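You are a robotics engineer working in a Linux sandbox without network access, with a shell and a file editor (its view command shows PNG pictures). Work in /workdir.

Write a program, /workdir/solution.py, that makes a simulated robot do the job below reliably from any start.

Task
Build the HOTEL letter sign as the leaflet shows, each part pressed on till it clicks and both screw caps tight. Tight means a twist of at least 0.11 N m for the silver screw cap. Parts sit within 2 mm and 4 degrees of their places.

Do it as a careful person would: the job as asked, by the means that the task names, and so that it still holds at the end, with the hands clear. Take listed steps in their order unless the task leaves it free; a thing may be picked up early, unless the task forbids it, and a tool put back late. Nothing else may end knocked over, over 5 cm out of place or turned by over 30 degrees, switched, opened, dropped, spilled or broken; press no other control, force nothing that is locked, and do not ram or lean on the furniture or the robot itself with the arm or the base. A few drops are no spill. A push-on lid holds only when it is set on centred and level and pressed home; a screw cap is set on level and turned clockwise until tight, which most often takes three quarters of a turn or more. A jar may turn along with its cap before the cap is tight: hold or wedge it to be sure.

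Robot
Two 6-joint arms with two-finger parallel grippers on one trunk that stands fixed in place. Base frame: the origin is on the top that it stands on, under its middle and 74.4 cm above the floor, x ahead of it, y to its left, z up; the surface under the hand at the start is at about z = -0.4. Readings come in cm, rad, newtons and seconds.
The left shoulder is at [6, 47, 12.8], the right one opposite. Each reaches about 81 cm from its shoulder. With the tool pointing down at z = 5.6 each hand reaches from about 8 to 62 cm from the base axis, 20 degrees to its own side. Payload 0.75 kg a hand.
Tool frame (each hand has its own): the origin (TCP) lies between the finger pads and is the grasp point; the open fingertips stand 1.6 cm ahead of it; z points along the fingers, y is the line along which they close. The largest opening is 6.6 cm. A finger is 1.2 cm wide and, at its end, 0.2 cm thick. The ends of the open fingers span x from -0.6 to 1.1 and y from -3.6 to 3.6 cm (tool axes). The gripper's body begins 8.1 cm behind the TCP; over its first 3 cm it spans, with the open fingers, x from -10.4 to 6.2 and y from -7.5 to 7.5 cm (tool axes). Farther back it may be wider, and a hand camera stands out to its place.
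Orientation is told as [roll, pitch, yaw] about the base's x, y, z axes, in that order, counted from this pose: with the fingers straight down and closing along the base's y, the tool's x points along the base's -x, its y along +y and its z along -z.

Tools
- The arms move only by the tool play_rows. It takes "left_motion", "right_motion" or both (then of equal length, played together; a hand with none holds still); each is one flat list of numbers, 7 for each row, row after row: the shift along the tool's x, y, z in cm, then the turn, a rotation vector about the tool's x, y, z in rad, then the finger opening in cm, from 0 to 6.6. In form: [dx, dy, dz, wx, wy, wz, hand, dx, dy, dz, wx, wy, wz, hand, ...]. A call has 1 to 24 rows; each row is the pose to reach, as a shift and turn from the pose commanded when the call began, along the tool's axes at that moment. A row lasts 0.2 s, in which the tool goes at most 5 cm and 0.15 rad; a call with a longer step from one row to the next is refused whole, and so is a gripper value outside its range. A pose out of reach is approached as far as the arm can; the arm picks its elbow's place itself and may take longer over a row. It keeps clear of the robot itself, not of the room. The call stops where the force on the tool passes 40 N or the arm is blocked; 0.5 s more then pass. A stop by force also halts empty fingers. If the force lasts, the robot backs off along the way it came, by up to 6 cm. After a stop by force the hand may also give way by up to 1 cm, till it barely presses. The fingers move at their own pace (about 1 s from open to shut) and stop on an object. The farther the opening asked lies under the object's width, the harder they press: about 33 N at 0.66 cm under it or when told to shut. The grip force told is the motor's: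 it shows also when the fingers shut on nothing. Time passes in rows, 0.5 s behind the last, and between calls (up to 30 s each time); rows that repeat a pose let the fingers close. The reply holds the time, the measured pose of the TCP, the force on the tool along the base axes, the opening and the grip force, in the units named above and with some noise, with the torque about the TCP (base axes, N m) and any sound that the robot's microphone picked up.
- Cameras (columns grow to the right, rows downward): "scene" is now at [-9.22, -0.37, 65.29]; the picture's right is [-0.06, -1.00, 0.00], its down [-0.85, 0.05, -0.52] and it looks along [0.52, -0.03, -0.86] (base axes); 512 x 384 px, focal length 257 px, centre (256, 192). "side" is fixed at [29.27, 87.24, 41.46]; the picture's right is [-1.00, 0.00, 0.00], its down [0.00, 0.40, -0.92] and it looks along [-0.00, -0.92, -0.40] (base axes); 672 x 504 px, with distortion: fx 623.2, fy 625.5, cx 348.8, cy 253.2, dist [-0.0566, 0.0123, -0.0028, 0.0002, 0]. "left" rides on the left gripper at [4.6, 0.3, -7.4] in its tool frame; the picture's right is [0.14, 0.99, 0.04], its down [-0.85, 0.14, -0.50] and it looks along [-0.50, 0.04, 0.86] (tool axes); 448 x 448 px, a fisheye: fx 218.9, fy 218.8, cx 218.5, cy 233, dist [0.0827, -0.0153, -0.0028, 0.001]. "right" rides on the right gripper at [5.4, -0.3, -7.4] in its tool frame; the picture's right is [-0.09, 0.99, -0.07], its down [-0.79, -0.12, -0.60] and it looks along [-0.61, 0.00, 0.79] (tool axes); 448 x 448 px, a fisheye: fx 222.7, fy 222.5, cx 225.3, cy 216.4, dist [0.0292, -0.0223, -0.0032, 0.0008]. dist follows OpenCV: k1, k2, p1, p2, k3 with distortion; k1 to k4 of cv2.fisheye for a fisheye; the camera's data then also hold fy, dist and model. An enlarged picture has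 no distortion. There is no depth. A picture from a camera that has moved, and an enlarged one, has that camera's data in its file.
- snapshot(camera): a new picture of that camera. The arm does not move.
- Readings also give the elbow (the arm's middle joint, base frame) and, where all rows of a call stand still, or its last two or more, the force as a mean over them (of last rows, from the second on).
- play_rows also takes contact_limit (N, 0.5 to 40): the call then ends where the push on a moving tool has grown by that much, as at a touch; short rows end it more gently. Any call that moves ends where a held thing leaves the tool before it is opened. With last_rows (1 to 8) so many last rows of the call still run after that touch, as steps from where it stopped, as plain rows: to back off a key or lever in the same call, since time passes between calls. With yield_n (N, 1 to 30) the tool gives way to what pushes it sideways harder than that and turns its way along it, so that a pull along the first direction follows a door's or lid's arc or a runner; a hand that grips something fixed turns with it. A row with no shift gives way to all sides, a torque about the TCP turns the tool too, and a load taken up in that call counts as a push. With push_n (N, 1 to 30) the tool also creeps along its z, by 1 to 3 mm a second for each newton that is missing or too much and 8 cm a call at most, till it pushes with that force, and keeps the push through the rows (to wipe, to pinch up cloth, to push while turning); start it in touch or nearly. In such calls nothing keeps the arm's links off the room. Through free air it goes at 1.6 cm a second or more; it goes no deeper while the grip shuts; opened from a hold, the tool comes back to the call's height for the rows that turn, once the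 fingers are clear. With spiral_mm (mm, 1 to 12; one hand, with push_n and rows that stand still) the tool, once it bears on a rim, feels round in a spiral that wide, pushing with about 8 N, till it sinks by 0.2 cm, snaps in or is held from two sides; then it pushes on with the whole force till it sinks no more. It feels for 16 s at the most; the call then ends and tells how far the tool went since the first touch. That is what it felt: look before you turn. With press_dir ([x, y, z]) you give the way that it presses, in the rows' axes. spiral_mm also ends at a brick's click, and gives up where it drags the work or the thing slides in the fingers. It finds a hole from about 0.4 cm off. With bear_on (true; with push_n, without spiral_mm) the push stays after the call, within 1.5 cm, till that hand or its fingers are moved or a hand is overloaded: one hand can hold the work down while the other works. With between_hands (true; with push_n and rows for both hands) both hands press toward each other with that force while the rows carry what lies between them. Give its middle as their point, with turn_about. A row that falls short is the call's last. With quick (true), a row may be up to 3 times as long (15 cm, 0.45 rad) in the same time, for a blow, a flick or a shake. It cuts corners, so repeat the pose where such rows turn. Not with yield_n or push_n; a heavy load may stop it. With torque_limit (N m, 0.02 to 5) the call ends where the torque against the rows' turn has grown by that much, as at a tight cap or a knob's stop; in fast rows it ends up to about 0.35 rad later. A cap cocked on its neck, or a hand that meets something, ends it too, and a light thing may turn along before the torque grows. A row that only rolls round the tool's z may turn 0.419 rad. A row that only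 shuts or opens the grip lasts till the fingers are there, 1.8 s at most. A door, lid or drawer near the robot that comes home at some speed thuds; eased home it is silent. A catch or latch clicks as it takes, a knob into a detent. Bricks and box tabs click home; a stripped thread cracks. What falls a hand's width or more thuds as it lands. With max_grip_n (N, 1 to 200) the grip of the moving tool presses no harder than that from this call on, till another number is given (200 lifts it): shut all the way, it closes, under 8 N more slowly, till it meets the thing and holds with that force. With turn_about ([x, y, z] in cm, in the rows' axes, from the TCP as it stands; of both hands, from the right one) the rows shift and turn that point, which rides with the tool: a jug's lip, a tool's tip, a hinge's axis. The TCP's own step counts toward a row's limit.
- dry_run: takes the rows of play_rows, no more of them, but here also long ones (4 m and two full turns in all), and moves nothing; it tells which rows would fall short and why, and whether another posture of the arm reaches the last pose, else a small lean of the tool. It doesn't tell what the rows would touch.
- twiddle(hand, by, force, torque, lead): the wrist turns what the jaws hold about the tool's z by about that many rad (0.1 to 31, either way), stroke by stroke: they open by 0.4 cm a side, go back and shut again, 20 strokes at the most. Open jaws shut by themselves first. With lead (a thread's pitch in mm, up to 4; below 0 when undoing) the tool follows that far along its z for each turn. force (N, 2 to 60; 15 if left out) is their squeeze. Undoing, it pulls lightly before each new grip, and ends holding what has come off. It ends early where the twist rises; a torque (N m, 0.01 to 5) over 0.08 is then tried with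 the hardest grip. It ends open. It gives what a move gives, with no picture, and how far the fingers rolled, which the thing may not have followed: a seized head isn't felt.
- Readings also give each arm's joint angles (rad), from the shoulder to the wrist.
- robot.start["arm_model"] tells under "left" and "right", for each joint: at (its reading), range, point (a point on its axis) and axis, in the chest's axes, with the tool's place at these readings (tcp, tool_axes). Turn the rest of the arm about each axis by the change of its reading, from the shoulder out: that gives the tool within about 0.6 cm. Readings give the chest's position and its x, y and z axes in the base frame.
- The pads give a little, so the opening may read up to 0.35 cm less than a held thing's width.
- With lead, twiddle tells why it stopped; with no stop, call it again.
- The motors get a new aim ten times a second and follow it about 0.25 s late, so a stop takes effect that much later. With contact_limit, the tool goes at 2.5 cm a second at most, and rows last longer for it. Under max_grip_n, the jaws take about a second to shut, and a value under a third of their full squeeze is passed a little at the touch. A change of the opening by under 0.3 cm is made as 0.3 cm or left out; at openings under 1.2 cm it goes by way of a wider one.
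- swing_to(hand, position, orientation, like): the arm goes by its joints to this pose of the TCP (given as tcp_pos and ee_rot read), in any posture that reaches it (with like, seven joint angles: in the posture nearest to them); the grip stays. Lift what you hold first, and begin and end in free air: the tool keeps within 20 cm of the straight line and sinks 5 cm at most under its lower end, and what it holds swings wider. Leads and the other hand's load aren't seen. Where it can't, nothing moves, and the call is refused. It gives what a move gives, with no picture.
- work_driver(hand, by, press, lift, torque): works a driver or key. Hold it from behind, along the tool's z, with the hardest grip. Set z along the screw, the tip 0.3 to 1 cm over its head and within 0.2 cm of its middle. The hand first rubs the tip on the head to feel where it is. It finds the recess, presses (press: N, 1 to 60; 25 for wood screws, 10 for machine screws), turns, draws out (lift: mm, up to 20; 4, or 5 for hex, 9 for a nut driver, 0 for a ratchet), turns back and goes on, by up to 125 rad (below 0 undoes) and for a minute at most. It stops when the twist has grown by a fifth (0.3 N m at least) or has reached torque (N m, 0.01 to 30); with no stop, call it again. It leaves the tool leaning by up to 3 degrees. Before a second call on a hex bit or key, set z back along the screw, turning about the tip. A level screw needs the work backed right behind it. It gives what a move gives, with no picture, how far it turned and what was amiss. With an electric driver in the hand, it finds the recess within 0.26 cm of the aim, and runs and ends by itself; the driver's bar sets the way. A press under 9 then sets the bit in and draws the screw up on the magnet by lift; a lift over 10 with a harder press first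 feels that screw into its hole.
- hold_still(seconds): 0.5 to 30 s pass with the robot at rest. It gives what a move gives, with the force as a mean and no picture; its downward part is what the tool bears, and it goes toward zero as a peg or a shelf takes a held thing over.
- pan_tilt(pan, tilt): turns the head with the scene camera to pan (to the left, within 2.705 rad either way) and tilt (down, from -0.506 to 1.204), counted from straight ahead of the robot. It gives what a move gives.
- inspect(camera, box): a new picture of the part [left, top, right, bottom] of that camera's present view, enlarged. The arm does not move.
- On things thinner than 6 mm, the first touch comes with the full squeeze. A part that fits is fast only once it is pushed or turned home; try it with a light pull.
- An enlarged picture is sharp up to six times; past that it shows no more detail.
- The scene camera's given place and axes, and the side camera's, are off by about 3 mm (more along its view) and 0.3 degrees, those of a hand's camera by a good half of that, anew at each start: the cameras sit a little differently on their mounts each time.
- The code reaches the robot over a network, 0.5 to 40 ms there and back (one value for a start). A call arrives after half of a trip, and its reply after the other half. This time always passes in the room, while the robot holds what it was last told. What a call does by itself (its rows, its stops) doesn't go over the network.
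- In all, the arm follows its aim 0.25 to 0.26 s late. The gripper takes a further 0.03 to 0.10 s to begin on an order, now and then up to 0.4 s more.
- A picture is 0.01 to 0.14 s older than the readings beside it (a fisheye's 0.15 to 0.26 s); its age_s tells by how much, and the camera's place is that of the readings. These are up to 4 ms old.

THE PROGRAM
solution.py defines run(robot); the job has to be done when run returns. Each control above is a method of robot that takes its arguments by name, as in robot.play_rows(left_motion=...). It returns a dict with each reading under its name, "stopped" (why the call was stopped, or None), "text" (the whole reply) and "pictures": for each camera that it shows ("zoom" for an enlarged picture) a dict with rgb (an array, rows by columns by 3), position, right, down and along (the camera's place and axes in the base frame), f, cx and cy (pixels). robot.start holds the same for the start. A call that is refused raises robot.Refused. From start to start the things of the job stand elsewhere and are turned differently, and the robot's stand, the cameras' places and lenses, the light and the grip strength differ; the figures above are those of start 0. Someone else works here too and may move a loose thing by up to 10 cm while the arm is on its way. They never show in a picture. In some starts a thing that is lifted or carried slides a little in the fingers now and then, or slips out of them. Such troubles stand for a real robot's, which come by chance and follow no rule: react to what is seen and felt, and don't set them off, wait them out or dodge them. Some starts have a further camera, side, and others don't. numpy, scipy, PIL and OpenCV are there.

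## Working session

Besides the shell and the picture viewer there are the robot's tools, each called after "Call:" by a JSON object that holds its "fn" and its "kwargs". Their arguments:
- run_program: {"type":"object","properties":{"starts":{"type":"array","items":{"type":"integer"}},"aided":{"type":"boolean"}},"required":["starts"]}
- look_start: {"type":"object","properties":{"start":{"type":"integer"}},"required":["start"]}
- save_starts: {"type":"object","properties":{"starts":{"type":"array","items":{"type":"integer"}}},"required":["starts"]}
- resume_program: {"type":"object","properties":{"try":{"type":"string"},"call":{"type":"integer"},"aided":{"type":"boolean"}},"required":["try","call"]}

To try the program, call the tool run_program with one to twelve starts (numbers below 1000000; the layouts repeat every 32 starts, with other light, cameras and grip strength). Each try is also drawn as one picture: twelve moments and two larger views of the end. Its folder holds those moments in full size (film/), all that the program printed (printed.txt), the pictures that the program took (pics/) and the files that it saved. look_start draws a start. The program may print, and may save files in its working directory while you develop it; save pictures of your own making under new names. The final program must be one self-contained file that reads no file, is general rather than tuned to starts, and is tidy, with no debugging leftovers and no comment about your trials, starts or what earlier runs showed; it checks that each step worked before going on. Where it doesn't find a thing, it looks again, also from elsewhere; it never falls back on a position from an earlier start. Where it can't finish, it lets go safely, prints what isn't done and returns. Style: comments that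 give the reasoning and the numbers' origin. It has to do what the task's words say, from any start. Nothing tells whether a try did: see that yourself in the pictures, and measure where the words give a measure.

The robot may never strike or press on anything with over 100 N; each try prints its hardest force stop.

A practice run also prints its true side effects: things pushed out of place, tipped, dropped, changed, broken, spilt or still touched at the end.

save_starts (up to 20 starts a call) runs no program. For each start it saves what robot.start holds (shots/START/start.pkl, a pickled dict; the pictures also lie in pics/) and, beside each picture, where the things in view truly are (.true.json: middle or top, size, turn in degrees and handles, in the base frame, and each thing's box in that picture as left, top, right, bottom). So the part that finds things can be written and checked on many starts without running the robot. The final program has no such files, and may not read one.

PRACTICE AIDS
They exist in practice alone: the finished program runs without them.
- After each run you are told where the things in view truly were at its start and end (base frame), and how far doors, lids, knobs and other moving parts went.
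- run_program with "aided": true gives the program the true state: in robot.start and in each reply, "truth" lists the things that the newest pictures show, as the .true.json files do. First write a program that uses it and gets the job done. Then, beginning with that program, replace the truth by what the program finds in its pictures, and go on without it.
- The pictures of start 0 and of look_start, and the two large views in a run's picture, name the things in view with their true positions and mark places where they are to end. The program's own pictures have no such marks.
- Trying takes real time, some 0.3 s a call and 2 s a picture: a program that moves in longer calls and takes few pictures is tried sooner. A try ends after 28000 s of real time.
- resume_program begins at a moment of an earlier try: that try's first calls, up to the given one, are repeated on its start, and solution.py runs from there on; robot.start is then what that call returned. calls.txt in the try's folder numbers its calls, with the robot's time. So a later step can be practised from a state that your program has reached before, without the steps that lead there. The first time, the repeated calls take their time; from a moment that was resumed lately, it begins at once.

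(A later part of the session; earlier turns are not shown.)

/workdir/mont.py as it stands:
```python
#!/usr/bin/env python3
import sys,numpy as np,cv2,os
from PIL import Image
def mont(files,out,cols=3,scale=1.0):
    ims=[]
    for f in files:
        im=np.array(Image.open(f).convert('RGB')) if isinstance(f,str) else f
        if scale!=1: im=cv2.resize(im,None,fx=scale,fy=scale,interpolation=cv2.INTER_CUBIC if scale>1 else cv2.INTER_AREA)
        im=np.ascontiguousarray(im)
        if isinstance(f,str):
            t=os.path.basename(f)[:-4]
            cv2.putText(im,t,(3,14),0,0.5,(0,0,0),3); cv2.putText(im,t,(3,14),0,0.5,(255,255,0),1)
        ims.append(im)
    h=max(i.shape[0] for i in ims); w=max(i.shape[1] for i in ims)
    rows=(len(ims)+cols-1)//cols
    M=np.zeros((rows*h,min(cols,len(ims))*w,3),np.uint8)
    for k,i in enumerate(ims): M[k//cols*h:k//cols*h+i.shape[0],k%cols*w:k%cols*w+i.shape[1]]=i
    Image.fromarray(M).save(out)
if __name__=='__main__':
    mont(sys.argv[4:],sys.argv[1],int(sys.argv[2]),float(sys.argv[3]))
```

```bash
cd /workdir && cat src/i_job.py
```

```text
# --------------------------------------------------------------------------
# Handling the parts
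# --------------------------------------------------------------------------

# How far above its seat a part first touches: the depth of the slot or the
# groove, the height of the module, the pegs or the stud.
ENTRY = dict(module=SIZE["slot_z"], block=SIZE["module_z"] - SIZE["slot_z"], face=SIZE["peg_z"],
             bar=SIZE["groove_z"], cap=SIZE["stud_z"])
TIGHT = 0.11                                       # N m, as the task gives it


class Fitter:
    """Takes, carries, inserts and fastens parts. One arm works while the other rests."""

    def __init__(self, robot, arms, bench):
        self.robot, self.arms, self.bench, self.arm = robot, arms, bench, None

    def use(self, arm):
        """Puts the working arm to rest and takes another, or none."""
        if self.arm and self.arm is not arm:
            self.arm.travel(self.arm.rest, self.bench.relief(), WIDEST)
            self.arm.stops = 0
        self.arm = arm

    def calibrate(self, arm):
        """Looks at the sign from several poses, first from a height that no error can bridge."""
        self.use(arm)
        bench, shoulder, mounted = self.bench, arm.chain.shoulder, False
        side = np.sign(shoulder[1])
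        way = (bench.plate.T[:3, 3] + (0, 15 * side, 0) - shoulder) * [1, 1, 0]
        x, y, _ = shoulder + unit(way) * np.clip(norm(way), 32, 48)
        for dx, height, yaw, lean in ((0, 20, 0, 0), (4, 15, -0.9, 0.1), (9, 11, 0.7, -0.2)):
            turn = spun("y", lean) @ spun("z", yaw * side) @ DOWN
            arm.go([pose((x + dx, y, bench.level + height), turn)], WIDEST, 4.0)
            mounted = mounted or arm.find_mount()
            arm.look(bench.things())
        if not arm.calibrated:
            raise Mishap("the hand camera doesn't see the bench as it should")

    def look_at(self, part):
        return self.arm.look(self.bench.things(part) + [self.bench.mat], [part])

    def take(self, move):
        """Picks a part up, unless a closer look calls for another plan."""
        self.use(move.arm)
        arm, bench, part = move.arm, self.bench, move.part
        # The first look is from above, whatever the grasp: a grazing view misjudges distance.
        axis = np.cross((part.T @ move.grasp)[:3, 2], -UP)
        upright = np.r_[0, 0, 0, unit(axis) * max(0, np.arcsin(norm(axis)) - 0.35)]
        arm.travel(backed(moved(part.T, upright) @ move.grasp, 4.5), bench.relief(), WIDEST)
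        found, score = bench.find_again(self.look_at(part), part)
        if score < least_score(part.kind) - 0.05:
            bench.refute(part)
            raise Mishap("the part isn't where it was")
        change = gap(part.T, found.T)
        part.T, part.tops = found.T, found.tops
        if norm(change[:3]) > 0.5 or norm(change[3:]) > 0.2:
            return False
        if upright.any():
            arm.go([backed(part.T @ move.grasp, 4.5)])
        self.close_on(move, spread((0.12, 0.12, 0.03), (0.005, 0.005, 0.03)))
        return True

    def close_on(self, move, covariance):
        """Takes a last look from 2 cm, goes down and shuts the fingers."""
        arm, part = move.arm, move.part
        opening = opening_for(move, self.bench.relief(part))
        for _ in range(3):
            arm.settle(backed(part.T @ move.grasp, 2), 0.25, 2, opening)
            fit = fit_body(self.look_at(part), part, self.bench.things(part), covariance)
            if fit.score < least_score(part.kind) - 0.2:
                raise Mishap("the part has just been moved")
            part.T = fit.T
            if arm.settle(part.T @ move.grasp, 0.13, 3, give_up=0.6) < 0.35:
                break
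        else:
            raise Mishap("the fingers don't get round the part")
        arm.play([arm.aim], 0)
        # The pads give by about 1 mm.
        if abs(arm.width + 0.1 - move.width) > 0.25:
            raise Mishap("the fingers didn't get the part")
        # Closing has centred and aligned it.
        slide = gap(inv(move.grasp), inv(arm.T) @ part.T) * [1, 0, 1, 0, 1, 0]
        arm.held, arm.hold, arm.grip = part, moved(inv(move.grasp), slide), arm.width
        part.seat = None

    def hand_over(self, place, move):
        """Holds the part out, for the other hand to take."""
        giver, bench = self.arm, self.bench
        self.carry(place)
        self.check_hold()
        self.arm = move.arm
        self.arm.travel(backed(move.part.T @ move.grasp, 6), bench.relief(), move.width + SLACK)
        self.look_at(move.part)
        self.close_on(move, spread((0.2, 0.2, 0.03), 0.02, self.arm.T))
        giver.release(6)
        giver.travel(giver.rest, bench.relief(), WIDEST)

    def carry(self, T):
        """Brings the held part to a pose."""
        self.arm.travel(T @ inv(self.arm.hold), self.bench.relief(self.arm.held))

    def check_hold(self):
        """Looks where the hand is, and how the part sits in it."""
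        arm, bench, part = self.arm, self.bench, self.arm.held
        if arm.width < arm.grip - 0.5:
            raise Mishap("the part has slipped out")
        part.T = arm.T @ arm.hold
        near_sign = bench.plate.distance(part.T[:3, 3]) < 7
        view = arm.look(bench.sign() if near_sign else bench.things(part) + [bench.mat], bench.loose)
        view.T = inv(arm.T) @ arm.calibration.poses(arm.q)[1]
        # Between the fingers it can slide along the tool's x and z, and turn about y. The
        # depth of the narrow bar and caps shows only to 3 mm, worse than the grasp gave it.
        depth = 0.02 if part.kind in ("bar", "cap") else 0.15
        fit = fit_body(view, part.at(arm.hold), [], spread((0.15, 0.05, depth), (0.03, 0.05, 0.02)))
        if fit.score < 0.85:
            depth = depth if part.kind == "bar" else 0.45
            slid = fit_body(view, part.at(arm.hold), [], spread((0.45, 0.05, depth), (0.03, 0.15, 0.02)))
            fit = slid if slid.score > fit.score + 0.1 else fit
        if fit.score < 0.4:
            raise Mishap("the part doesn't sit in the fingers as it should")
        arm.hold, part.T = fit.T, arm.T @ fit.T

    def set_down(self, T):
        """Lets the held part go at a pose just below it."""
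        arm, part = self.arm, self.arm.held
        if norm(gap(T, levelled(T))) > 0.1:
            # It is to tip upright by itself; the next look tells whether it has.
            arm.settle(T @ inv(arm.hold), 0.12, 3)
            part.tops = np.array([0.2, 0, 0, 0])
        else:
            arm.settle(raised(T, 0.3) @ inv(arm.hold), 0.3, 1)
            arm.lower(0.3, 0)
        part.T = levelled(arm.T @ arm.hold)
        part.T = raised(part.T, -self.bench.relief(part).headroom(part.points()))
        arm.release()

    def put_away(self):
        """Sets the held part down on one of the nearest free places that the hand can get to."""
        arm, part = self.arm, self.arm.held
        part.T, relief = arm.T @ arm.hold, self.bench.relief(part)
        places = np.array([T for T, _ in free_places(part, relief, self.bench.level)])
        tools = places @ inv(arm.hold)
        room = relief.headroom(apply(tools, np.vstack(hand_points(arm.grip + SLACK))), 1.25)
        cost = (arm.chain.strain(tools) + 100 * ramp(room, 0.1, -0.1) + 5 * tools[:, 2, 2]
                + 0.05 * norm(places[:, :3, 3] - part.T[:3, 3]) + np.random.rand(len(places)))
        self.carry(raised(places[cost.argmin()], 2))
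        self.set_down(places[cost.argmin()])

    def insert(self, seat):
        """Sets the held part on its seat so that it sinks in. The play is only 0.3 mm."""
        arm, part = self.arm, self.arm.held
        entry = ENTRY[part.kind] * self.bench.scale
        rim = raised(seat, entry)
        if part.kind == "bar":
            # Too long to drop in all at once, it is tilted to dip in with one corner.
            along, front = seat[:3, 1] * np.sign(apply(inv(arm.hold), TIP)[1]), -self.bench.plate.T[:3, 1]
            rim = moved(rim, np.r_[0.2 * UP - 0.6 * along - 0.3 * front,
                                   np.cross(UP, 0.02 * along + 0.13 * front)])
        self.carry(raised(rim, 2))
        self.check_hold()
        # Each try pushes the part a little up between the fingers, so it seems to sink less.
        # A cap has to sink further, or it would tip off the stud.
        for sunk in (0.3,) * 3 if part.kind == "cap" else (0.2, 0.15, 0.1, 0.05):
            arm.settle(raised(rim, 0.45) @ inv(arm.hold), 0.2, 2)
            self.check_hold()
            arm.settle(arm.above(rim @ inv(arm.hold), 0.15), 0.1, 3)
            arm.lower(arm.offset_from(seat)[2] - entry + 0.3, 2)
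            if part.kind == "bar":
                inside = self.slide_into_corner(seat, front, along)
            else:
                # On the rim, it is stirred until it drops in. Not so a block:
                # 3 N sideways lever the module under it out of its slot.
                if part.kind == "cap" or arm.offset_from(seat)[2] > entry - 0.22 and part.kind != "block":
                    arm.stir()
                inside = arm.offset_from(seat)[2] < entry - sunk and norm(arm.offset_from(seat)[:2]) < 0.3
            if inside or self.robot.clicks:
                return
        raise Mishap("the part doesn't go in")

    def slide_into_corner(self, seat, front, along):
        """Slides the bar's low corner to the groove's front wall and along it to the end,
        where the rest can drop in. Tells whether both walls have stopped it."""
        arm = self.arm
        arm.slide(np.linspace(0.2 * front, 1.6 * front, 8) + 0.2 * ROUND[:8])
        for _ in range(10):
            before = arm.offset_from(seat)
            if abs(before @ front) > 0.4 or before @ along > 0.8:
                break
            arm.slide(np.linspace(0.1 * along, 0.4 * along, 5) + 0.25 * (ROUND[1:6] - ROUND[0]))
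            # Friction alone reads up to 6 N; 12 N would shift the mat.
            if -arm.force @ along > 8 and (arm.offset_from(seat) - before) @ along < 0.12:
                arm.play([arm.aim_for(arm.q)])
                arm.lower(0.3, 2)
                return True
        return False

    def seen_in_seat(self, part):
        """The pose in which the hand camera sees an inserted part; None if it isn't in its seat."""
        view = self.arm.look(self.bench.sign(part), self.bench.loose + [part])
        fit = fit_body(view, part, self.bench.sign(part), spread((0.1, 0.1, 0.2), 0.03))
        off = part.at(fit.T).points() - part.points()
        if fit.score > 0.68 and norm(off[:, :2]).max() < 0.35 and abs(off[:, 2].mean()) < ENTRY[part.kind] - 0.1:
            return fit.T
        return None

    def stands_out(self, part):
        """How far an inserted part is above its seat."""
        T = self.seen_in_seat(part)
        if T is None:
            part.doubts, part.bottomed = part.doubts + 1, False
            raise Mishap("the part isn't in its seat")
        return (T - part.T)[2, 3]

    def go_above(self, part):
        """Brings the fingertips of the hand that is better placed over a seated part."""
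        scale = self.bench.scale
        self.use(min(self.arms, key=lambda arm: pressing_pose(arm, part, part.T, scale)[0]
                     + (arm is not self.arm)))
        _, tool, opening = pressing_pose(self.arm, part, part.T, scale)
        self.arm.travel(raised(tool, 2.6), self.bench.relief(), opening)
        return tool

    def press_home(self, part, clicks):
        """Presses on an inserted part with the fingertips, harder and harder until it clicks.

        Pressing from the grip would do worse: the fingers slide from about 22 N
        on, and they twist the part, which levers out the one beneath.
        """
        tool = self.go_above(part)
        arm, high = self.arm, max(self.stands_out(part), 0.15)  # the catch bears 1.5 mm before home
        arm.settle(arm.above(raised(tool, high), 0.35), 0.2, 3)
        arm.lower(high + 0.2, 3)
        aim, force = arm.aim_for(arm.q), 3
        part.doubts += 1
        # Catches take up to 25 N, friction in the joints some more; at 40 N the robot stops.
        for goal in (18, 24, 29, 33, 36, 39, 42):
            if self.robot.clicks < clicks and norm(arm.force) < 33 and high > -0.5:
                arm.push(-np.outer(np.r_[np.linspace(force, goal, 4)[1:], goal], UP), aim)
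                force, high = goal, (arm.T - tool)[2, 3]
                part.bottomed = abs(high) < 0.15
        arm.push(-np.outer(np.linspace(force, 0, 4)[1:], UP), aim)
        arm.go([raised(tool, 2.6)])

    def screw_on(self, cap):
        """Turns a cap clockwise, stroke by stroke, until it is tight. The stops hold the plate."""
        if not (self.arm and self.arm.held):
            self.go_above(cap)
        arm, earlier, width = self.arm, len(cap.twists), 2 * cap.shape.half[0]

        def hand(roll, tool=cap.T @ pose(turn=DOWN) @ pose((0.1, 0, 0) - TIP)):
            """That pose of the tool, turned about the stud until the wrist has this roll."""
            return cap.T @ flat(0, 0, 0, arm.calibration.angles(tool)[5] - roll) @ inv(cap.T) @ tool

        def tight():
            # While the cap runs free, the reading is the wrist's own friction, 0.1 N m at
            # most, with a noise of 0.03. A weak grip slips on the cap at little over TIGHT.
            net = np.array(cap.twists[earlier:]) - min(0.1, np.median(cap.twists[:24] or 0))
            return net[-2:].sum() / 2 > TIGHT + 0.07 or net[-8:].sum() / 8 > TIGHT

        # The thread has nearly four turns, a stroke 0.8 of one.
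        for _ in range(10):
            if not arm.held:
                arm.go([raised(hand(roll), 1.6) for roll in (arm.q[5], 0, -2.6)], width + SLACK)
                arm.settle(raised(hand(-2.6), 1.6), 0.25, 2)
                self.stands_out(cap)
                cap.doubts = 0
                if arm.settle(hand(-2.6), 0.1, 3, give_up=0.6) > 0.35:
                    continue                       # a finger has come down on top of it
                arm.play([arm.aim], 0)
                if arm.width < width - 0.35:
                    raise Mishap("the fingers didn't get the cap")
            roll, tool = arm.q[5], raised(arm.T, -0.1)
            while roll < 2.4 and not tight():
                roll += 0.42
                arm.go([hand(roll, tool)])
                cap.twists.append(arm.torque[2])
            arm.release(1.5)
            if tight():
                break
        return tight() and self.stands_out(cap) < 0.35
```

```bash
cd /workdir && cat src/e_arm.py; cat x/hooks.py
```

```text
# A finger's cross-sections (x0, x1, inner y, outer y, z) in the tool's frame,
# y counted from half the opening; measured in the hand and side cameras'
# pictures. The fingers meet at their tips only.
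FINGER = [(-0.15, 0.85, 0.0, 0.1, 1.55), (-0.7, 1.15, 0.15, 0.78, 0.05),
          (-1.82, 1.75, 0.46, 2.15, -3.0), (-2.4, 2.5, 0.6, 2.7, -4.6), (-2.4, 2.6, 0.6, 2.7, -8.1)]
# Cross-sections (x0, x1, half y, z) of the rest, from its outline in the scene camera's
# pictures: two each of the fingers' rail, the bracket and the hand camera, one of the wrist.
HAND = [(-3, 2.2, 7.7, -6.9), (-3, 2.2, 7.7, -10), (-11.2, -3, 2.7, -9.3), (-11.2, -3, 2.7, -14),
        (3, 6.3, 1.9, -6.5), (6.3, 7.2, 1.9, -7.8), (-4, 4, 4, -20)]
TIP = np.array([0.35, 0.0, 1.55])                  # midway between the fingertips
WIDEST = 6.6
# Each joint sticks until its aim is about this far away (measured in small steps).
DEAD_BAND = np.array([0.008, 0.02, -0.02, 0.008, 0.008, 0.012])
STIFFNESS = np.array([3440, 21200, 18200, 800, 2960, 800])  # N cm/rad, measured by pressing
ROUND = np.array([(np.cos(1.3 * i), np.sin(1.3 * i), 0) for i in range(18)])  # rows; a turn a second


def finger_corners(opening, side):
    """The corners of one finger's cross-sections, inner ones first."""
    return np.array([[(x, side * (opening / 2 + y), z) for y in (y0, y1) for x in (x0, x1)]
                     for x0, x1, y0, y1, z in FINGER])


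def hand_points(opening):
    """Points on the last 4.5 cm of the fingers, and coarser ones on the rest of the hand."""
    ends, rest = [], []
    for side in (-1, 1):
        corners = finger_corners(opening, side)
        rings = np.hstack([corners, (corners[:, ::2] + corners[:, 1::2]) / 2])
        ends += [*np.linspace(rings[0], rings[1], 5)[:-1], *np.linspace(rings[1], rings[2], 5)]
        rest += list(corners[3:])
    for x0, x1, y, z in HAND:
        outline = np.array([(x0, -y, z), (x1, -y, z), (x1, y, z), (x0, y, z)])
        rest += [np.linspace(a, b, int(norm(b - a) / 2.2) + 2)[1:] for a, b in zip(outline, np.roll(outline, 1, 0))]
    return np.vstack(ends), np.vstack(rest)


def backed(T, distance):
    return T @ pose((0, 0, -distance))


class Mishap(Exception):
    """Things are not as expected: time to let go, look over the bench and try anew."""


class Listener:
    """Passes calls on to the robot, and counts the catches heard to take and to come loose."""

    def __init__(self, robot):
        self.robot, self.start = robot, robot.start
        self.clicks = self.pops = 0

    def __getattr__(self, control):
        def call(**arguments):
            try:
                reply = getattr(self.robot, control)(**arguments)
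            except self.robot.Refused as refusal:
                raise Mishap(str(refusal)) from refusal
            heard = str(reply.get("heard"))
            self.clicks += heard.count("snap") + heard.count("click")
            self.pops += heard.count("pop")
            return reply
        return call


class Arm:
    """Moves one arm, and knows where its tool truly is."""

    def __init__(self, robot, name):
        self.robot, self.name = robot, name
        start = robot.start
        self.chain = Chain(start["arm_model"][name], np.array(start["chest position"]))
        # Drawn in like this, it hides nothing from the scene camera.
        self.rest = pose(self.chain.shoulder + (19, 0, 13), DOWN)
        self.fixes = self.stops = 0                # looks that gave its pose; stops since it last rested
        self.shunned = []                          # poses at which something has just gone wrong
        self.held = self.hold = self.grip = None   # the part in hand, its pose there, its width
        self.note(robot.hold_still(seconds=0.5))
        self.aim, self.opening = self.q, min(self.width, WIDEST)
        mount = inv(self.chain.tool(self.q)) @ self.snapshot().T
        self.calibration = Calibration(self.chain, mount, np.array(start["pictures"]["scene"]["position"]))

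    def note(self, reply):
        self.force, self.torque = (np.array(reply[self.name + key]) for key in ("_contact_force", "_ft_torque"))
        self.q = self.chain.angles(read_pose(reply, self.name))
        self.width = reply[self.name + "_gripper_width"]
        return reply

    @property
    def T(self):
        return self.calibration.poses(self.q)[0]

    @property
    def calibrated(self):
        return self.fixes >= 3

    def snapshot(self):
        return View(self.robot.snapshot(camera=self.name)["pictures"][self.name])

    def find_mount(self):
        """Corrects the camera's place on the hand by the outline of the open fingers."""
        view = self.snapshot()
        view.T = self.calibration.mount
        lines = []
        for side in (-1, 1):
            tip, _, root = finger_corners(self.width, side)[:3]
            lines += [(tip[0], root[0], 20), (tip[3], root[3], 20), (tip[0], tip[1], 6)]
        points = np.vstack([a + np.linspace(0.12, 0.8, n)[:, None] * (b - a) for a, b, n in lines])
        tangents = np.vstack([[unit(b - a)] * n for a, b, n in lines])
        fit = match(view, np.eye(4), points, tangents, spread(0.2, 1e-4))
        if fit.score > 0.5:
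            self.calibration.mount = inv(fit.T) @ view.T
        return fit.score > 0.5

    def picture(self):
        """A picture of the hand camera, without the fingers and the lens's black corners."""
        view = self.snapshot()
        view.T = self.calibration.mount
        view.usable[:] = 0
        cv2.circle(view.usable, np.int32(view.centre), int(1.2 * view.f[0]), 1, -1)
        for side in (-1, 1):
            corners = finger_corners(self.width, side)
            for a, b in zip(corners, corners[1:]):
                slices = view.project(np.linspace(a, b, 5))
                for pair in zip(slices, slices[1:]):
                    cv2.fillConvexPoly(view.usable, cv2.convexHull(np.int32(np.vstack(pair).round())), 0)
        view.usable = cv2.erode(view.usable, np.ones((7, 7)), borderValue=0)
        view.T = self.calibration.poses(self.q)[1]
        return view

    def look(self, landmarks, others=()):
        """Takes a picture and finds the camera's pose from the things in it."""
        view = self.picture()
        view.T, covariance = self.calibration.expect(self.q)
        expected, origin = view.T, pose(view.T[:3, 3])
        T = origin
        for first in (True, False):
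            points, tangents = visible_edges(view, landmarks, others)
            view.T, points = expected, points - origin[:3, 3]
            fit = (match(view, T, points, tangents, 2 * covariance) if first else
                   refine(view, points, tangents, T, origin, np.linalg.inv(2 * covariance), (3, 2, 2)))
            T = fit.T
            view.T = origin @ inv(T) @ expected
        # While the search is wide, a wrong pose may score up to 0.7.
        if fit.score > (0.5 if self.calibrated else 0.72):
            self.calibration.learn(self.q, view.T, fit.information / 2)
            self.fixes += 1
        else:
            view.T = expected
        return view

    def aim_for(self, q):
        """The aim that makes up for gravity's sag (fitted to the readings)."""
        upper, fore = np.sin(q[1]), np.sin(q[1] + q[2])
        return q - np.array([0, 0.016 * upper + 0.011 * fore, 0.0087 * fore, 0, 0, 0])

    def swing(self, q):
        """Goes to an absolute pose, after which the robot's aim is known exactly."""
        T = self.chain.tool(self.aim_for(q))
        self.note(self.robot.swing_to(hand=self.name, position=T[:3, 3].tolist(),
                                      orientation=list(map(float, roll_pitch_yaw(T)))))
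        self.aim = self.aim_for(q)

    def play(self, aims, opening=None, step=4.5):
        """Plays rows through these joint aims, with more between them where a step (cm) is too long."""
        self.opening = self.opening if opening is None else float(np.clip(opening, 0, WIDEST))
        path = []
        for a, b in zip([self.aim, *aims], aims):
            for n in itertools.count(int(abs(b - a).max() / 0.145) + 1):
                tools = [self.chain.tool(q) for q in np.linspace(a, b, n + 1)]
                sizes = norm(np.reshape(list(map(gap, tools, tools[1:])), (n, 2, 3)))
                if (sizes < (step, 0.145)).all():
                    break
            path += list(np.linspace(a, b, n + 1)[1:])
        for chunk in np.array_split(path, (len(path) + 23) // 24):
            back = inv(self.chain.tool(self.aim))
            rows = [np.r_[gap(pose(), back @ self.chain.tool(aim)), self.opening] for aim in chunk]
            reply = self.note(self.robot.play_rows(**{self.name + "_motion": np.ravel(rows).tolist()}))
            if reply["stopped"] or "out of reach" in reply["text"]:
                self.aim = self.q                  # as the robot has it after a stop
                self.stops += 1
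                if "left the tool" in reply["text"]:
                    self.held = None
                raise Mishap(reply["stopped"] or "out of reach")
            self.aim = chunk[-1]
            if self.robot.pops:
                raise Mishap("a fitted part has come loose")

    def go(self, poses, opening=None, step=2.0):
        aims = [self.aim_for(self.calibration.angles(T)) for T in poses]
        # The last row stands still: the hand camera's pictures are 0.25 s old.
        self.play(aims + aims[-1:], opening, step)

    def travel(self, goal, relief, opening=None):
        """Goes to a pose over all that is in the way, and over a part that someone may have moved there."""
        points = np.vstack([*hand_points(self.width), *hand_points(opening or self.width)])
        start = self.T
        clearance = 1.6 if norm((goal - start)[:2, 3]) < 6 else 4
        if self.held:
            # A load goes low in case it falls; yet it may slide by 8 mm, and sag if held off its middle.
            points = np.vstack([points, apply(self.hold, self.held.shape.points[::4])])
            clearance = 2 + 2 * ramp(norm(self.hold[:3, 3] - TIP), 0.5, 3)
        for height in min(start[2, 3], goal[2, 3]) + np.arange(0, 25, 1.5):
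            ends = [raised(T, max(0, height - T[2, 3])) for T in (start, goal)]
            path = np.linspace(*map(self.calibration.angles, ends), 40)
            poses = np.array([self.calibration.poses(q)[0] for q in path])
            room = relief.headroom(apply(poses, points), 1.25)
            if room.min() > clearance:
                break
        self.go([T for T, end in zip(ends, (start, goal)) if T[2, 3] > end[2, 3]] + [goal], opening, 4.0)

    def settle(self, T, within, tries, opening=None, give_up=np.inf):
        """Brings the tool to T, and tells how far off it is. The aim runs ahead by
        the joints' dead band, then swings through it and dies down, which leaves
        them near its middle; what remains is taken off the next try's aim."""
        q = self.calibration.angles(T)
        aim = self.aim_for(q)
        fading = np.array([1.5, -1.3, 1.1, -0.9, 0.7, -0.5, 0])[:, None]
        ahead = np.clip(3 * (q - self.q), -0.7 * abs(DEAD_BAND), 0.7 * abs(DEAD_BAND))
        approach = list(np.linspace(self.aim_for(self.q), aim, 4)[[1, 2, 3, 3]] + ahead)
        for attempt in range(tries):
            self.play(approach + list(aim + fading * DEAD_BAND), opening)
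            error = norm(gap(self.T, T) * [1, 1, 0.5, 3, 3, 6])
            if not within < error < give_up:
                break
            aim, approach = aim + (q - self.q) / (attempt + 1.5), []
        return error

    def tip_rates(self, q):
        return self.chain.jacobian(q, apply(self.chain.tool(q), TIP))

    def above(self, T, height):
        """The pose from which lower, along its arc about the shoulder, gets to T."""
        way = self.tip_rates(self.calibration.angles(T))[:3, 1]
        return pose(height * way / way[2]) @ T

    def lower(self, distance, force):
        """Lowers onto something by the shoulder alone: the other joints stay stuck,
        so nothing drifts sideways."""
        lever = -self.tip_rates(self.q)[2, 1]
        aim = self.aim.copy()
        aim[1] = self.aim_for(self.q)[1] + DEAD_BAND[1] + distance / lever + force * lever / STIFFNESS[1]
        self.play([*np.linspace(self.aim, aim, 7)[1:], aim])

    def push(self, forces, aim):
        """Plays rows that add these forces (N) at the fingertips to what the aim brings."""
        self.play(list(aim + forces @ self.tip_rates(self.q)[:3] / STIFFNESS))

    def stir(self):
        """Pushes round and round with a growing force, while the wrist rolls to and fro by a degree."""
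        forces = np.linspace([1], [3.3], len(ROUND)) * ROUND
        rolls = np.outer(0.03 * np.sin(0.8 * np.arange(len(ROUND))), np.eye(6)[5])
        self.push(np.pad(forces, ((0, 2), (0, 0))), self.aim + np.pad(rolls, ((0, 2), (0, 0))))

    def slide(self, shifts):
        """Pushes so that the fingertips, unless held up, make these level shifts."""
        rates = self.tip_rates(self.q)[:2]
        forces = np.array(shifts)[:, :2] @ np.linalg.inv(rates / STIFFNESS @ rates.T)
        self.push(np.insert(forces, 2, 0, 1), self.aim)

    def release(self, retreat=3.5):
        self.held = None
        self.play([self.aim] * 2, self.width + SLACK + 0.1)
        self.go([backed(self.T, retreat)])

    def offset_from(self, T):
        """How far the held part is from a pose."""
        return (self.T @ self.hold - T)[:3, 3]


import time, pickle, traceback
np.set_printoptions(precision=2,suppress=True,linewidth=200)
LOG=open('log.txt','w'); ST=dict(t=0,n=0,w=time.time(),fits=[],tw=[])
def log(*a): _print('%4d'%ST['t'],*a,file=LOG,flush=True)
_print=print
def print(*a):
    log('MISHAP' if a[0].startswith('Try') else 'END',*a[a[0].startswith('Try'):])
    if a[0].startswith('Try'):
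        if 'v' in ST and 'b' in ST: ST['v'].T=ST['vT']; dump(ST['v'],ST['b'].bench.things(),'mishap')
    else: _print(*a)
def dump(view,bodies,name):
    k=2 if view.rgb.shape[0]<500 else 1
    im=cv2.resize(view.rgb*(.7+.3*view.usable[...,None]),None,fx=k,fy=k,interpolation=cv2.INTER_CUBIC).clip(0,255).astype('u1')
    for u in (view.project(visible_edges(view,bodies,spacing=5)[0])+.5)*k-.5:
        if 0<=u[0]<im.shape[1]-1 and 0<=u[1]<im.shape[0]-1: im[int(u[1]):int(u[1])+2,int(u[0]):int(u[0])+2]=(255,0,0)
    cv2.imwrite('%03d%s.jpg'%(ST['n'],name),im[...,::-1],[1,85])
def keep(s,view,name):
    v=dict(vars(view)); v['rgb']=np.uint8(v['rgb']); [v.pop(k,0) for k in('field','fit')]
    pickle.dump((v,s.plate.T,s.scale,s.grey,np.packbits(np.uint8(s.cluttered)),[[(p.kind,p.letter,p.T) for p in L] for L in(s.loose,s.seated)]),open(name+'.pkl','wb'))
def hook(cls,name,before=None,after=None):
    f=getattr(cls,name)
    def g(self,*a,**k):
        c=before(self,*a,**k) if before else None
        try: r=f(self,*a,**k)
        except Mishap:
            if name in('stands_out','check_hold','take','hand_over'): after(self,None,c,*a,**k)
            raise
        if after: after(self,r,c,*a,**k)
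        return r
    setattr(cls,name,g)
_fb=fit_body
def fit_body(*a):
    f=_fb(*a); ST['fits'].append(f); return f
_rf=refine
def refine(*a):
    ST['last']=_rf(*a); return ST['last']
hook(Calibration,'expect',after=lambda s,r,c,q:ST.update(exp=r[0]))
FIT=lambda:'/'.join('%.2f'%f.score for f in ST['fits'][-2:])
def _note(s,r,c,reply):
    ST['t']=reply['t']
    if reply.get('heard') or reply['stopped']: log('   HEARD' ,reply.get('heard'),reply['stopped'],s.force)
    ST['tw'].append(s.torque[2])
hook(Arm,'note',after=_note)
hook(Fitter,'__init__',lambda s,*a:ST.update(b=s))
def _look(s,v,c,*a): ST['n']+=1; ST['v']=v; ST['vT']=v.T; ST['fits']=[]; ST['l']='#%d look %.2f/%d %s'%(ST['n'],ST['last'].score,ST['last'].count,gap(ST['exp'],v.T)[:3])
hook(Arm,'look',after=_look)
def _again(s,r,c,view,part):
    if view.fisheye is not None:
        log('  ',ST['l'],'part %.2f'%r[1],gap(part.T,r[0].T),r[0].tops if part.kind=='module' else ''); dump(view,s.things(part)+[r[0],s.mat],'sight')
        keep(s,view,'%03d'%ST['n'])
hook(Bench,'find_again',after=_again)
def _hold(s,r,c):
    log('  ',ST['l'],'hold',FIT(),gap(c,s.arm.hold),'w %.2f'%s.arm.width); v=ST['v']; v.T=s.arm.calibration.poses(s.arm.q)[1]; dump(v,s.bench.things(),'hold')
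hook(Fitter,'check_hold',lambda s:s.arm.hold,_hold)
LEAN=lambda T:int(round(180-np.degrees(tilt_of(T))))
hook(Fitter,'take',lambda s,m:log('MOVE',m.part.kind,m.part.letter,m.arm.name,m.part.T[:3,3],'->',m.target[:3,3],'seat' if m.last else 'stage','lean',LEAN(m.part.T@m.grasp),LEAN(m.target@m.grasp),'w %.2f cost %.1f wall %d'%(m.width,m.cost,time.time()-ST['w'])),
     lambda s,r,c,m:log('  ',ST['l'],'took',r,FIT(),'w %.2f'%m.arm.width,'miss',gap(m.part.T@m.grasp,m.arm.T)[:3]))
hook(Fitter,'insert',lambda s,seat:ST.update(seat=seat))
def OFF():
    b=ST.get('b'); return gap(np.eye(4),inv(ST['seat'])@b.arm.T@b.arm.hold) if 'seat' in ST and b.arm and b.arm.held and norm((b.arm.held.T-ST['seat'])[:3,3])<4 else ''
hook(Arm,'lower',lambda s,d,f:OFF(),lambda s,r,c,d,f:log('   lower',c,OFF(),s.force))
hook(Arm,'push',None,lambda s,r,c,f,a:log('   push %d'%norm(np.array(f))[-1],OFF(),apply(s.T,TIP),s.force))
hook(Arm,'release',lambda s,r=0:r==1.5 and log('   TWIST',np.array(ST['tw'][-12:]),'w %.2f'%s.width))
hook(Fitter,'seen_in_seat',None,lambda s,r,c,p:(log('  ',ST['l'],'STANDS',FIT(),gap(np.eye(4),inv(p.T)@ST['fits'][-1].T)),dump(ST['v'],s.bench.things(),'seated')))
hook(Fitter,'calibrate',None,lambda s,r,c,a:log('calibrated',s.arm.name,ST['l']))
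def _search(s,r,c,view,keys=KINDS):
    if keys==KINDS: ST['n']+=1; log('#%d SURVEY missing'%ST['n'],s.missing(),'scale %.3f'%s.scale,s.plate.T[:3,3]); dump(view,s.things(),'survey'); keep(s,view,'%03ds'%ST['n'])
hook(Bench,'search',None,_search)
hook(Fitter,'hand_over',None,lambda s,r,c,p,m:(log('  ',ST['l'],'HANDED',FIT(),'w %.2f'%m.arm.width,m.arm.held and gap(inv(m.grasp),m.arm.hold)),dump(ST['v'],s.bench.things(),'hand')))
def peek(b,point,half=12,cam='scene'):
    v=View(b.robot.start['pictures'][cam]); v.T=b.camera if cam=='scene' else v.T
    u=v.project(np.array(point)); r=half*v.f[0]/norm(point-v.T[:3,3])
    im=b.robot.inspect(camera=cam,box=[float(x) for x in (u[0]-r,u[1]-.75*r,u[0]+r,u[1]+.75*r)])['pictures']['zoom']['rgb']
    ST['n']+=1; cv2.imwrite('%03dpeek.jpg'%ST['n'],np.uint8(im)[...,::-1]); log('   #%d peek'%ST['n'])
SET=open('settle.txt','w')
hook(Arm,'settle',lambda s,T,*a,**k:ST.update(goal=s.calibration.angles(T),att=0,desc=int('give_up' in k)),lambda s,r,c,*a,**k:(ST.pop('goal'),r>.35 and log('   settle off %.2f'%r)))
def _play(s,r,c,*a,**k):
    if 'goal' in ST: _print(ST['t'],int(s.name=='left'),ST['desc'],ST['att'],*ST['goal'],*(s.aim-s.aim_for(ST['goal'])),*(s.q-ST['goal']),file=SET,flush=True); ST['att']+=1
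hook(Arm,'play',None,_play)
_run=run
def run(robot):
    try: _run(robot)
    except Exception: log(traceback.format_exc()); _print('CRASH')
```

```bash
cd /workdir && ./seg 043_start143 380 700 | cut -c1-220 | head -70
```

```text
 383 #46 look .92/888 [-.01 0 -.04] STANDS .98 [-0 .04 .11 -0 -.01 .01]
 387 lower [-2.9 -6.6 9]
 389 push 18 [23.57 4.54 3.73] [.5 -.9 18.6]
 390 HEARD snap None [.7 .5 23.9]
 390 push 24 [23.58 4.51 3.69] [.7 .5 23.9]
 391 push 0 [23.68 4.38 3.96] [-.9 -5.3 -.8]
 392 #47 look .93/788 [0 -.01 -.04] STANDS .97 [.02 .03 -0 -0 -0 -.01]
 392 MOVE block T left [34.63 32.95 1.52] -> [23.99 -2.86 2.55] seat lean 0 0 w 1.81 cost .2 wall 602
 401 #48 look .97/206 [-.13 -0 .23] part .94 [-.06 .06 0 0 -0 0] 
 408 #49 look .96/104 [-.03 -.1 -.01] took True .98 w 1.71 miss [-.05 -0 -.06]
 412 #50 look .89/911 [-.02 .03 0] hold .99 [-.01 0 .01 0 0 0] w 1.71
 417 #51 look .91/619 [.02 -.03 -.1] hold 1.00 [-0 0 0 -0 -0 -0] w 1.71
 425 lower [-.04 -.05 .86 -0 0 0] [-.04 -.04 .1 -.01 .01 0] [-.7 1.6 2.7]
 429 #52 look .89/888 [-.02 -0 .03] STANDS .98 [-.02 -.06 .14 -0 0 0]
 436 lower [-1.8 5.2 12.2]
 437 HEARD snap None [1 -5 18.9]
 437 push 18 [23.96 -2.98 3.69] [1 -5 18.9]
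 438 push 0 [23.96 -2.97 3.69] [.8 -.5 2.6]
 439 #53 look .88/914 [0 -.01 -.07] STANDS .99 [0 -.03 .02 0 -.01 .01]
 439 MOVE block E left [49.24 25.11 1.12] -> [35.58 -.94 1.5] stage lean 14 10 w 5.35 cost 4.0 wall 652
 445 #54 look .82/156 [.05 0 .09] part .43 [.66 .02 -.02 .03 -.04 .02] 
 445 #54 look .82/156 [.05 0 .09] took None .51/0.57 w 6.57 miss [.99 .96 5.38]
 445 MISHAP the part isn't where it was
 452 #55 SURVEY missing [] scale .954 [22.66 -2.95 1.49]
 452 MOVE block L left [31.97 19.36 1.52] -> [34.24 -1.55 1.5] stage lean 0 0 w 1.81 cost 4.7 wall 671
 460 #56 look .89/652 [.02 .14 -.11] part .89 [.04 .07 -0 0 0 .01] 
 467 #57 look .92/419 [.07 -.08 -0] took True .94 w 1.71 miss [.02 .02 .04]
 472 #58 look .95/461 [-.13 -.01 .11] hold .90 [-.03 -.01 .11 0 -0 .01] w 1.71
 477 lower [-1.4 3.7 4.4]
 481 MOVE block L right [34.25 -1.54 1.5] -> [24.99 -17.72 2.54] seat lean 0 0 w 1.81 cost 1.5 wall 698
 490 #59 look .94/711 [.14 .02 -.07] part .93 [.01 -.01 .02 0 0 .01] 
 501 #60 look .95/540 [-.04 -.06 -.05] took True .96 w 1.71 miss [.12 -.04 .17]
 504 #61 look .88/490 [-.04 -.03 -.02] hold .99 [-.05 .01 .04 0 0 0] w 1.71
 507 #62 look .85/422 [.01 0 -.04] hold .97 [-0 -.01 0 .01 -0 0] w 1.71
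 516 lower [-.13 .09 1.07 0 0 -0] [.07 -.05 .09 -.02 -.02 -.01] [-.5 -1.7 .7]
 522 #63 look .97/423 [.13 .01 -.02] STANDS .97 [.05 -.02 .12 -0 0 -.01]
 527 lower [-1.5 -1.8 12.3]
 528 HEARD snap None [1.9 -2.9 17.9]
 528 push 18 [24.57 -17.56 3.7] [1.9 -2.9 17.9]
 529 push 0 [24.75 -17.73 3.71] [.4 1.1 -.9]
 530 #64 look .95/396 [.05 .01 -.05] STANDS .98 [.03 0 .01 -0 .01 -.01]
 530 MISHAP there is no way to grasp the block
 539 #65 SURVEY missing [] scale .954 [22.65 -2.93 1.5]
 539 MISHAP there is no way to grasp the block
 539 #66 SURVEY missing [] scale .954 [22.65 -2.95 1.49]
 539 MISHAP there is no way to grasp the block
 539 #67 SURVEY missing [] scale .954 [22.65 -2.95 1.49]
 539 MISHAP there is no way to grasp the block
 539 #68 SURVEY missing [('block' 'E')] scale .954 [22.66 -2.95 1.48]
 539 #69 SURVEY missing [('block' 'E')] scale .954 [22.66 -2.95 1.48]
 607 #71 SURVEY missing [('block' 'E')] scale .954 [22.66 -2.95 1.48]
 614 #73 SURVEY missing [('block' 'E')] scale .954 [22.66 -2.95 1.48]
 621 #74 look .95/329 [-.08 .05 .01] part .44 [-.05 -.21 -.38 .12 -.52 -.02] 
 621 #74 look .95/329 [-.08 .05 .01] part .66 [-.33 .35 -.26 -.03 .15 -.04] 
 621 #74 look .95/329 [-.08 .05 .01] part .78 [-.02 -.02 -.02 -.01 .01 0] 
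 621 #75 SURVEY missing [] scale .954 [22.66 -2.95 1.48]
 621 MOVE block E right [26.4 4.64 4.7] -> [24.49 -10.29 2.53] seat lean 3 0 w 4.77 cost .6 wall 923
 636 #76 look .92/971 [-0 .01 -.05] part .32 [-.29 -.79 .26 -.01 -.46 .01] 
 636 #76 look .92/971 [-0 .01 -.05] took None .35/0.45 w 6.60 miss [.07 -.05 5.44]
 636 MISHAP the part isn't where it was
 645 #77 SURVEY missing [('block' 'E')] scale .954 [22.65 -2.93 1.49]
 645 #78 SURVEY missing [('block' 'E')] scale .954 [22.65 -2.95 1.49]
 676 #80 SURVEY missing [('block' 'E')] scale .954 [22.65 -2.95 1.49]
 687 Traceback (most recent call last):
```

```bash
cd /workdir && cat seg lg crop; ls runs/043_start143 | tail -40 | tr '\n' ' '
```

```text
#!/bin/bash
# seg RUN t0 t1 [regex]
/workdir/lg $1 "${4:-.}" | awk -v a=$2 -v b=$3 '$1>=a && $1<=b' | cut -c1-${W:-135}
#!/bin/bash
# lg RUN_PATTERN [grep pattern]: compact log
cat /workdir/runs/$1/log.txt | grep -E "${2:-.}" | sed -E 's/([0-9])\.([] ])/\1\2/g; s/ +/ /g; s/([[ -])0\./\1./g; s/\[ /[/g; s/ \]/]/g; s/,//g'
#!/usr/bin/env python3
# crop RUN n n n ... : montage of the middles of dumped hand views
import sys,glob,cv2,numpy as np
sys.path.insert(0,'/workdir'); from mont import mont
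ims=[]
for a in sys.argv[1:]:
    if '_' in a: d=a; continue
    f=glob.glob('/workdir/runs/%s/%03d*.jpg'%(d,int(a)))[0]; im=cv2.imread(f)[...,::-1]
    im=np.ascontiguousarray(im[170:630,220:680]); cv2.putText(im,f.split('/')[-1][:-4],(3,16),0,.6,(0,255,0),2); ims.append(im)
mont(ims,'/workdir/v/a.png',3 if len(ims)<7 else 4,1 if len(ims)<7 else .75)
064mishap.jpg 064seated.jpg 065mishap.jpg 065s.pkl 065survey.jpg 066mishap.jpg 066s.pkl 066survey.jpg 067mishap.jpg 067s.pkl 067survey.jpg 068s.pkl 068survey.jpg 069s.pkl 069survey.jpg 071s.pkl 071survey.jpg 073s.pkl 073survey.jpg 074.pkl 074sight.jpg 075s.pkl 075survey.jpg 076.pkl 076mishap.jpg 076sight.jpg 077s.pkl 077survey.jpg 078s.pkl 078survey.jpg 080s.pkl 080survey.jpg calls.txt film film.png log.txt pics printed.txt settle.txt solution.py 
```

View /workdir/runs/043_start143/065survey.jpg

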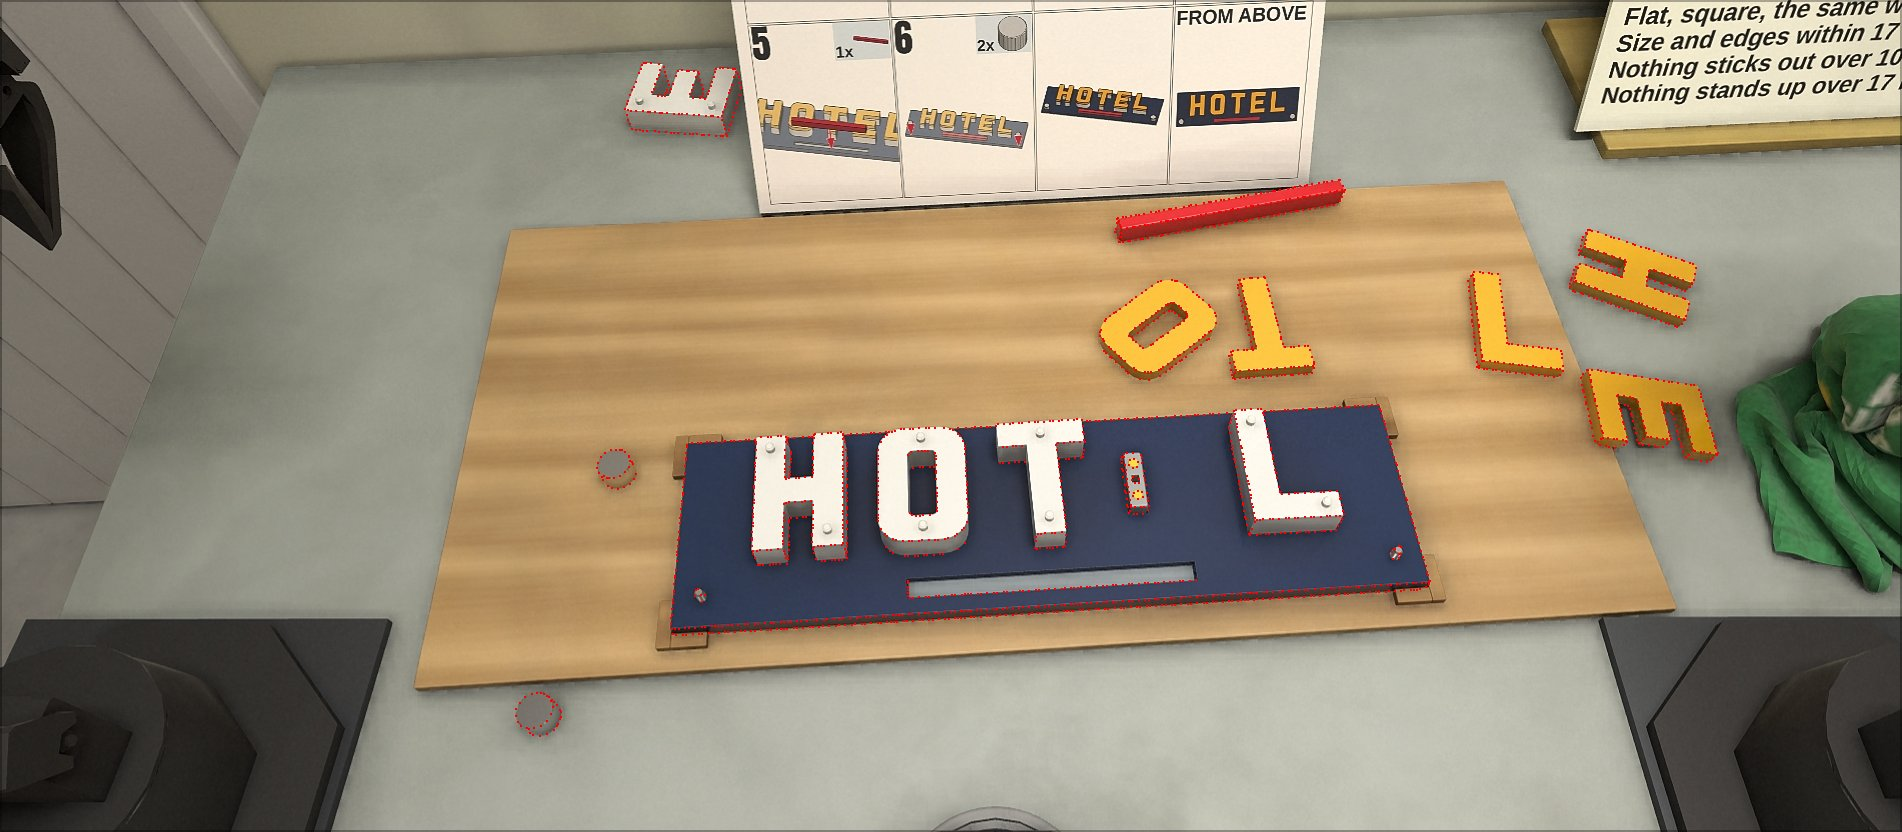

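```bash
cd /workdir && ls runs/043_start143/film runs/043_start143 | head -60 | tr '\n' ' '; cat t51.py; cat t29.py | head -30; cat dev.py | head -60
```

```text
runs/043_start143: 001s.pkl 001survey.jpg 008.pkl 008sight.jpg 010hold.jpg 011hold.jpg 012seated.jpg 013.pkl 013sight.jpg 015hold.jpg 016hold.jpg 017seated.jpg 018.pkl 018sight.jpg 020hold.jpg 021hold.jpg 022seated.jpg 023.pkl 023sight.jpg 025hold.jpg 026hold.jpg 027seated.jpg 028.pkl 028sight.jpg 030hold.jpg 031.pkl 031sight.jpg 033hold.jpg 034hold.jpg 035seated.jpg 036.pkl 036sight.jpg 038hold.jpg 039hold.jpg 040seated.jpg 041seated.jpg 042.pkl 042sight.jpg 044hold.jpg 045hold.jpg 046seated.jpg 047seated.jpg 048.pkl 048sight.jpg 050hold.jpg 051hold.jpg 052seated.jpg 053seated.jpg 054.pkl 054mishap.jpg 054sight.jpg 055s.pkl 055survey.jpg 056.pkl 056sight.jpg 058hold.jpg 059.pkl 059sight.jpg 061hold.jpg from t29 import *
import t29,sys
b,v=dev.restore('runs/%s.pkl'%sys.argv[1],vars(t29))
print(arms[0].chain.shoulder,arms[0].chain.links)
for p in b.loose:
    if p.kind!=sys.argv[2]: continue
    print(p.kind,p.letter,p.T)
    G=Grasps(p.shape,p.kind,p.letter,b.scale); rel=b.relief(p); tools=p.T@G.poses
    for a in arms:
        st=a.chain.strain(tools); lean=np.degrees(np.arccos(-tools[:,2,2].clip(-1,1))); ok=np.isfinite(st)&(lean<69)
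        e=rel.headroom(apply(p.T,G.ends),.125); r=rel.headroom(apply(p.T,G.rest),1.25)
        print(a.name,len(st),ok.sum(),(ok&(e>.2)).sum(),(ok&(r>.8)).sum(),((e>.2)&(r>.8)).sum())
        print(np.c_[lean,G.widths,st,e,r,a.chain.angles(tools)][ok&(r>-2)&(e>0)][:8])
from dev import *
import dev,types
exec(load(*'abcdefgh'))
np.set_printoptions(precision=2,suppress=True,linewidth=200)
def mkarms(start=0):
    s=pickle.load(open('shots/%d/start.pkl'%start,'rb'))
    return [types.SimpleNamespace(name=n,shunned=[],chain=Chain(s['arm_model'][n],np.array(s['chest position']))) for n in('left','right')]
arms=mkarms()
if __name__=='__main__':
  b,v=dev.restore('runs/025_start55/131s.pkl',globals())
  for p in b.loose:
    print(p.kind,p.T)
    G=Grasps(p.shape,p.kind,p.letter,b.scale); rel=b.relief(p); tools=p.T@G.poses
    st=arms[0].chain.strain(tools); lean=np.degrees(np.arccos(-tools[:,2,2])); ok=np.isfinite(st)&(lean<69)
    e=rel.headroom(apply(p.T,G.ends),.125); r=rel.headroom(apply(p.T,G.rest),1.25)
    print(len(st),ok.sum(),(ok&(e>.2)).sum(),(ok&(r>.8)).sum(),((e>.2)&(r>.8)).sum())
    m=(e>.2)&(r>.8); print(np.c_[lean,arms[0].chain.angles(tools)][m][::8][:12]); print(arms[0].chain.limits.T)
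import json,glob,pickle,numpy as np,cv2,os
from PIL import Image
from mont import mont
np.set_printoptions(precision=3,suppress=True,linewidth=170)
def pic(path):
    path=path[:-4] if path.endswith('.png') else path
    d=json.load(open(path+'.json'))
    for k in('position','right','down','along','dist'):
        if k in d: d[k]=np.array(d[k],float)
    d['rgb']=np.array(Image.open(path+'.png').convert('RGB')); d['path']=path; return d
def truth(start):
    T={}
    for f in sorted(glob.glob(f'/workdir/shots/{start}/pics/*.true.json')):
        for t in json.load(open(f))['things']: T[(t['name'],tuple(t['centre']))]=t
    return list(T.values())
def save(n,im): Image.fromarray(np.clip(im,0,255).astype(np.uint8)).save('/workdir/v/'+n+'.png')
def stitch(tiles):
    cx=max(t['cx'] for t in tiles); cy=max(t['cy'] for t in tiles)
    W=int(max(cx-t['cx'] for t in tiles))+512; H=int(max(cy-t['cy'] for t in tiles))+384
    acc=np.zeros((H,W,4),np.float32)
    for t in tiles:
        M=np.float32([[1,0,cx-t['cx']],[0,1,cy-t['cy']]])
        acc+=cv2.warpAffine(np.dstack([t['rgb'],np.ones((384,512))]).astype(np.float32),M,(W,H))
    d=dict(tiles[0]); d.update(cx=cx,cy=cy,rgb=(acc[...,:3]/np.maximum(acc[...,3:],1e-6)).astype(np.uint8)); return d
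def load(*names):
    return '\n'.join(open(f).read() for f in sorted(glob.glob('/workdir/src/*.py')) if not names or os.path.basename(f)[0] in names)
def draw(view,pts,k=2,im=None,col=(255,0,0)):
    if im is None: im=cv2.resize(view.rgb,None,fx=k,fy=k,interpolation=cv2.INTER_CUBIC).clip(0,255).astype('u1')
    for u in (view.project(pts)+.5)*k-.5:
        if 0<=u[0]<im.shape[1]-1 and 0<=u[1]<im.shape[0]-1: im[int(u[1]):int(u[1])+2,int(u[0]):int(u[0])+2]=col
    return im
def surveys():
    for d in sorted(glob.glob('/workdir/runs/00[45]_*')):
        if d.endswith('005_start0'): continue
        yield int(d.split('start')[1]),[pic(f) for f in sorted(glob.glob(d+'/pics/*zoom.png'))[:8]]
def restore(f,G):
    v,T,k,grey,cl,(L,S)=pickle.load(open(f,'rb')); w=G['View'].__new__(G['View']); vars(w).update(v); w.rgb=np.float32(w.rgb)
    Body,Relief=G['Body'],G['Relief']; b=G['Bench'].__new__(G['Bench']); key=round(k,6)
    if key not in restore.c:
        sh=G['kit_shapes'](k); room=G['surroundings'](T,k); restore.c[key]=(sh,room,Relief(-9,[Body(sh['mat',''],T,'mat')]+room).heights)
    b.shapes,b.room,b.floor=restore.c[key]; b.scale=k; b.grey=grey; b.refuted=[]; b.plate=Body(b.shapes['plate',''],T,'plate'); b.mat=Body(b.shapes['mat',''],T,'mat'); b.level=T[2,3]-1.1*k
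    b.cluttered=np.unpackbits(cl).reshape(680,1120); b.loose,b.seated=[[Body(b.shapes[a,c],P,a,c) for a,c,P in X] for X in(L,S)]
    s0=os.path.dirname(f)+'/001s.pkl'
    if s0 not in restore.c:
        w0=G['View'].__new__(G['View']); vars(w0).update(pickle.load(open(s0,'rb'))[0]); w0.rgb=np.float32(w0.rgb)
        restore.c[s0]=G['grey_patches'](w0,grey)
    b.patches,b.colours=restore.c[s0]
    return b,w
restore.c={}
```

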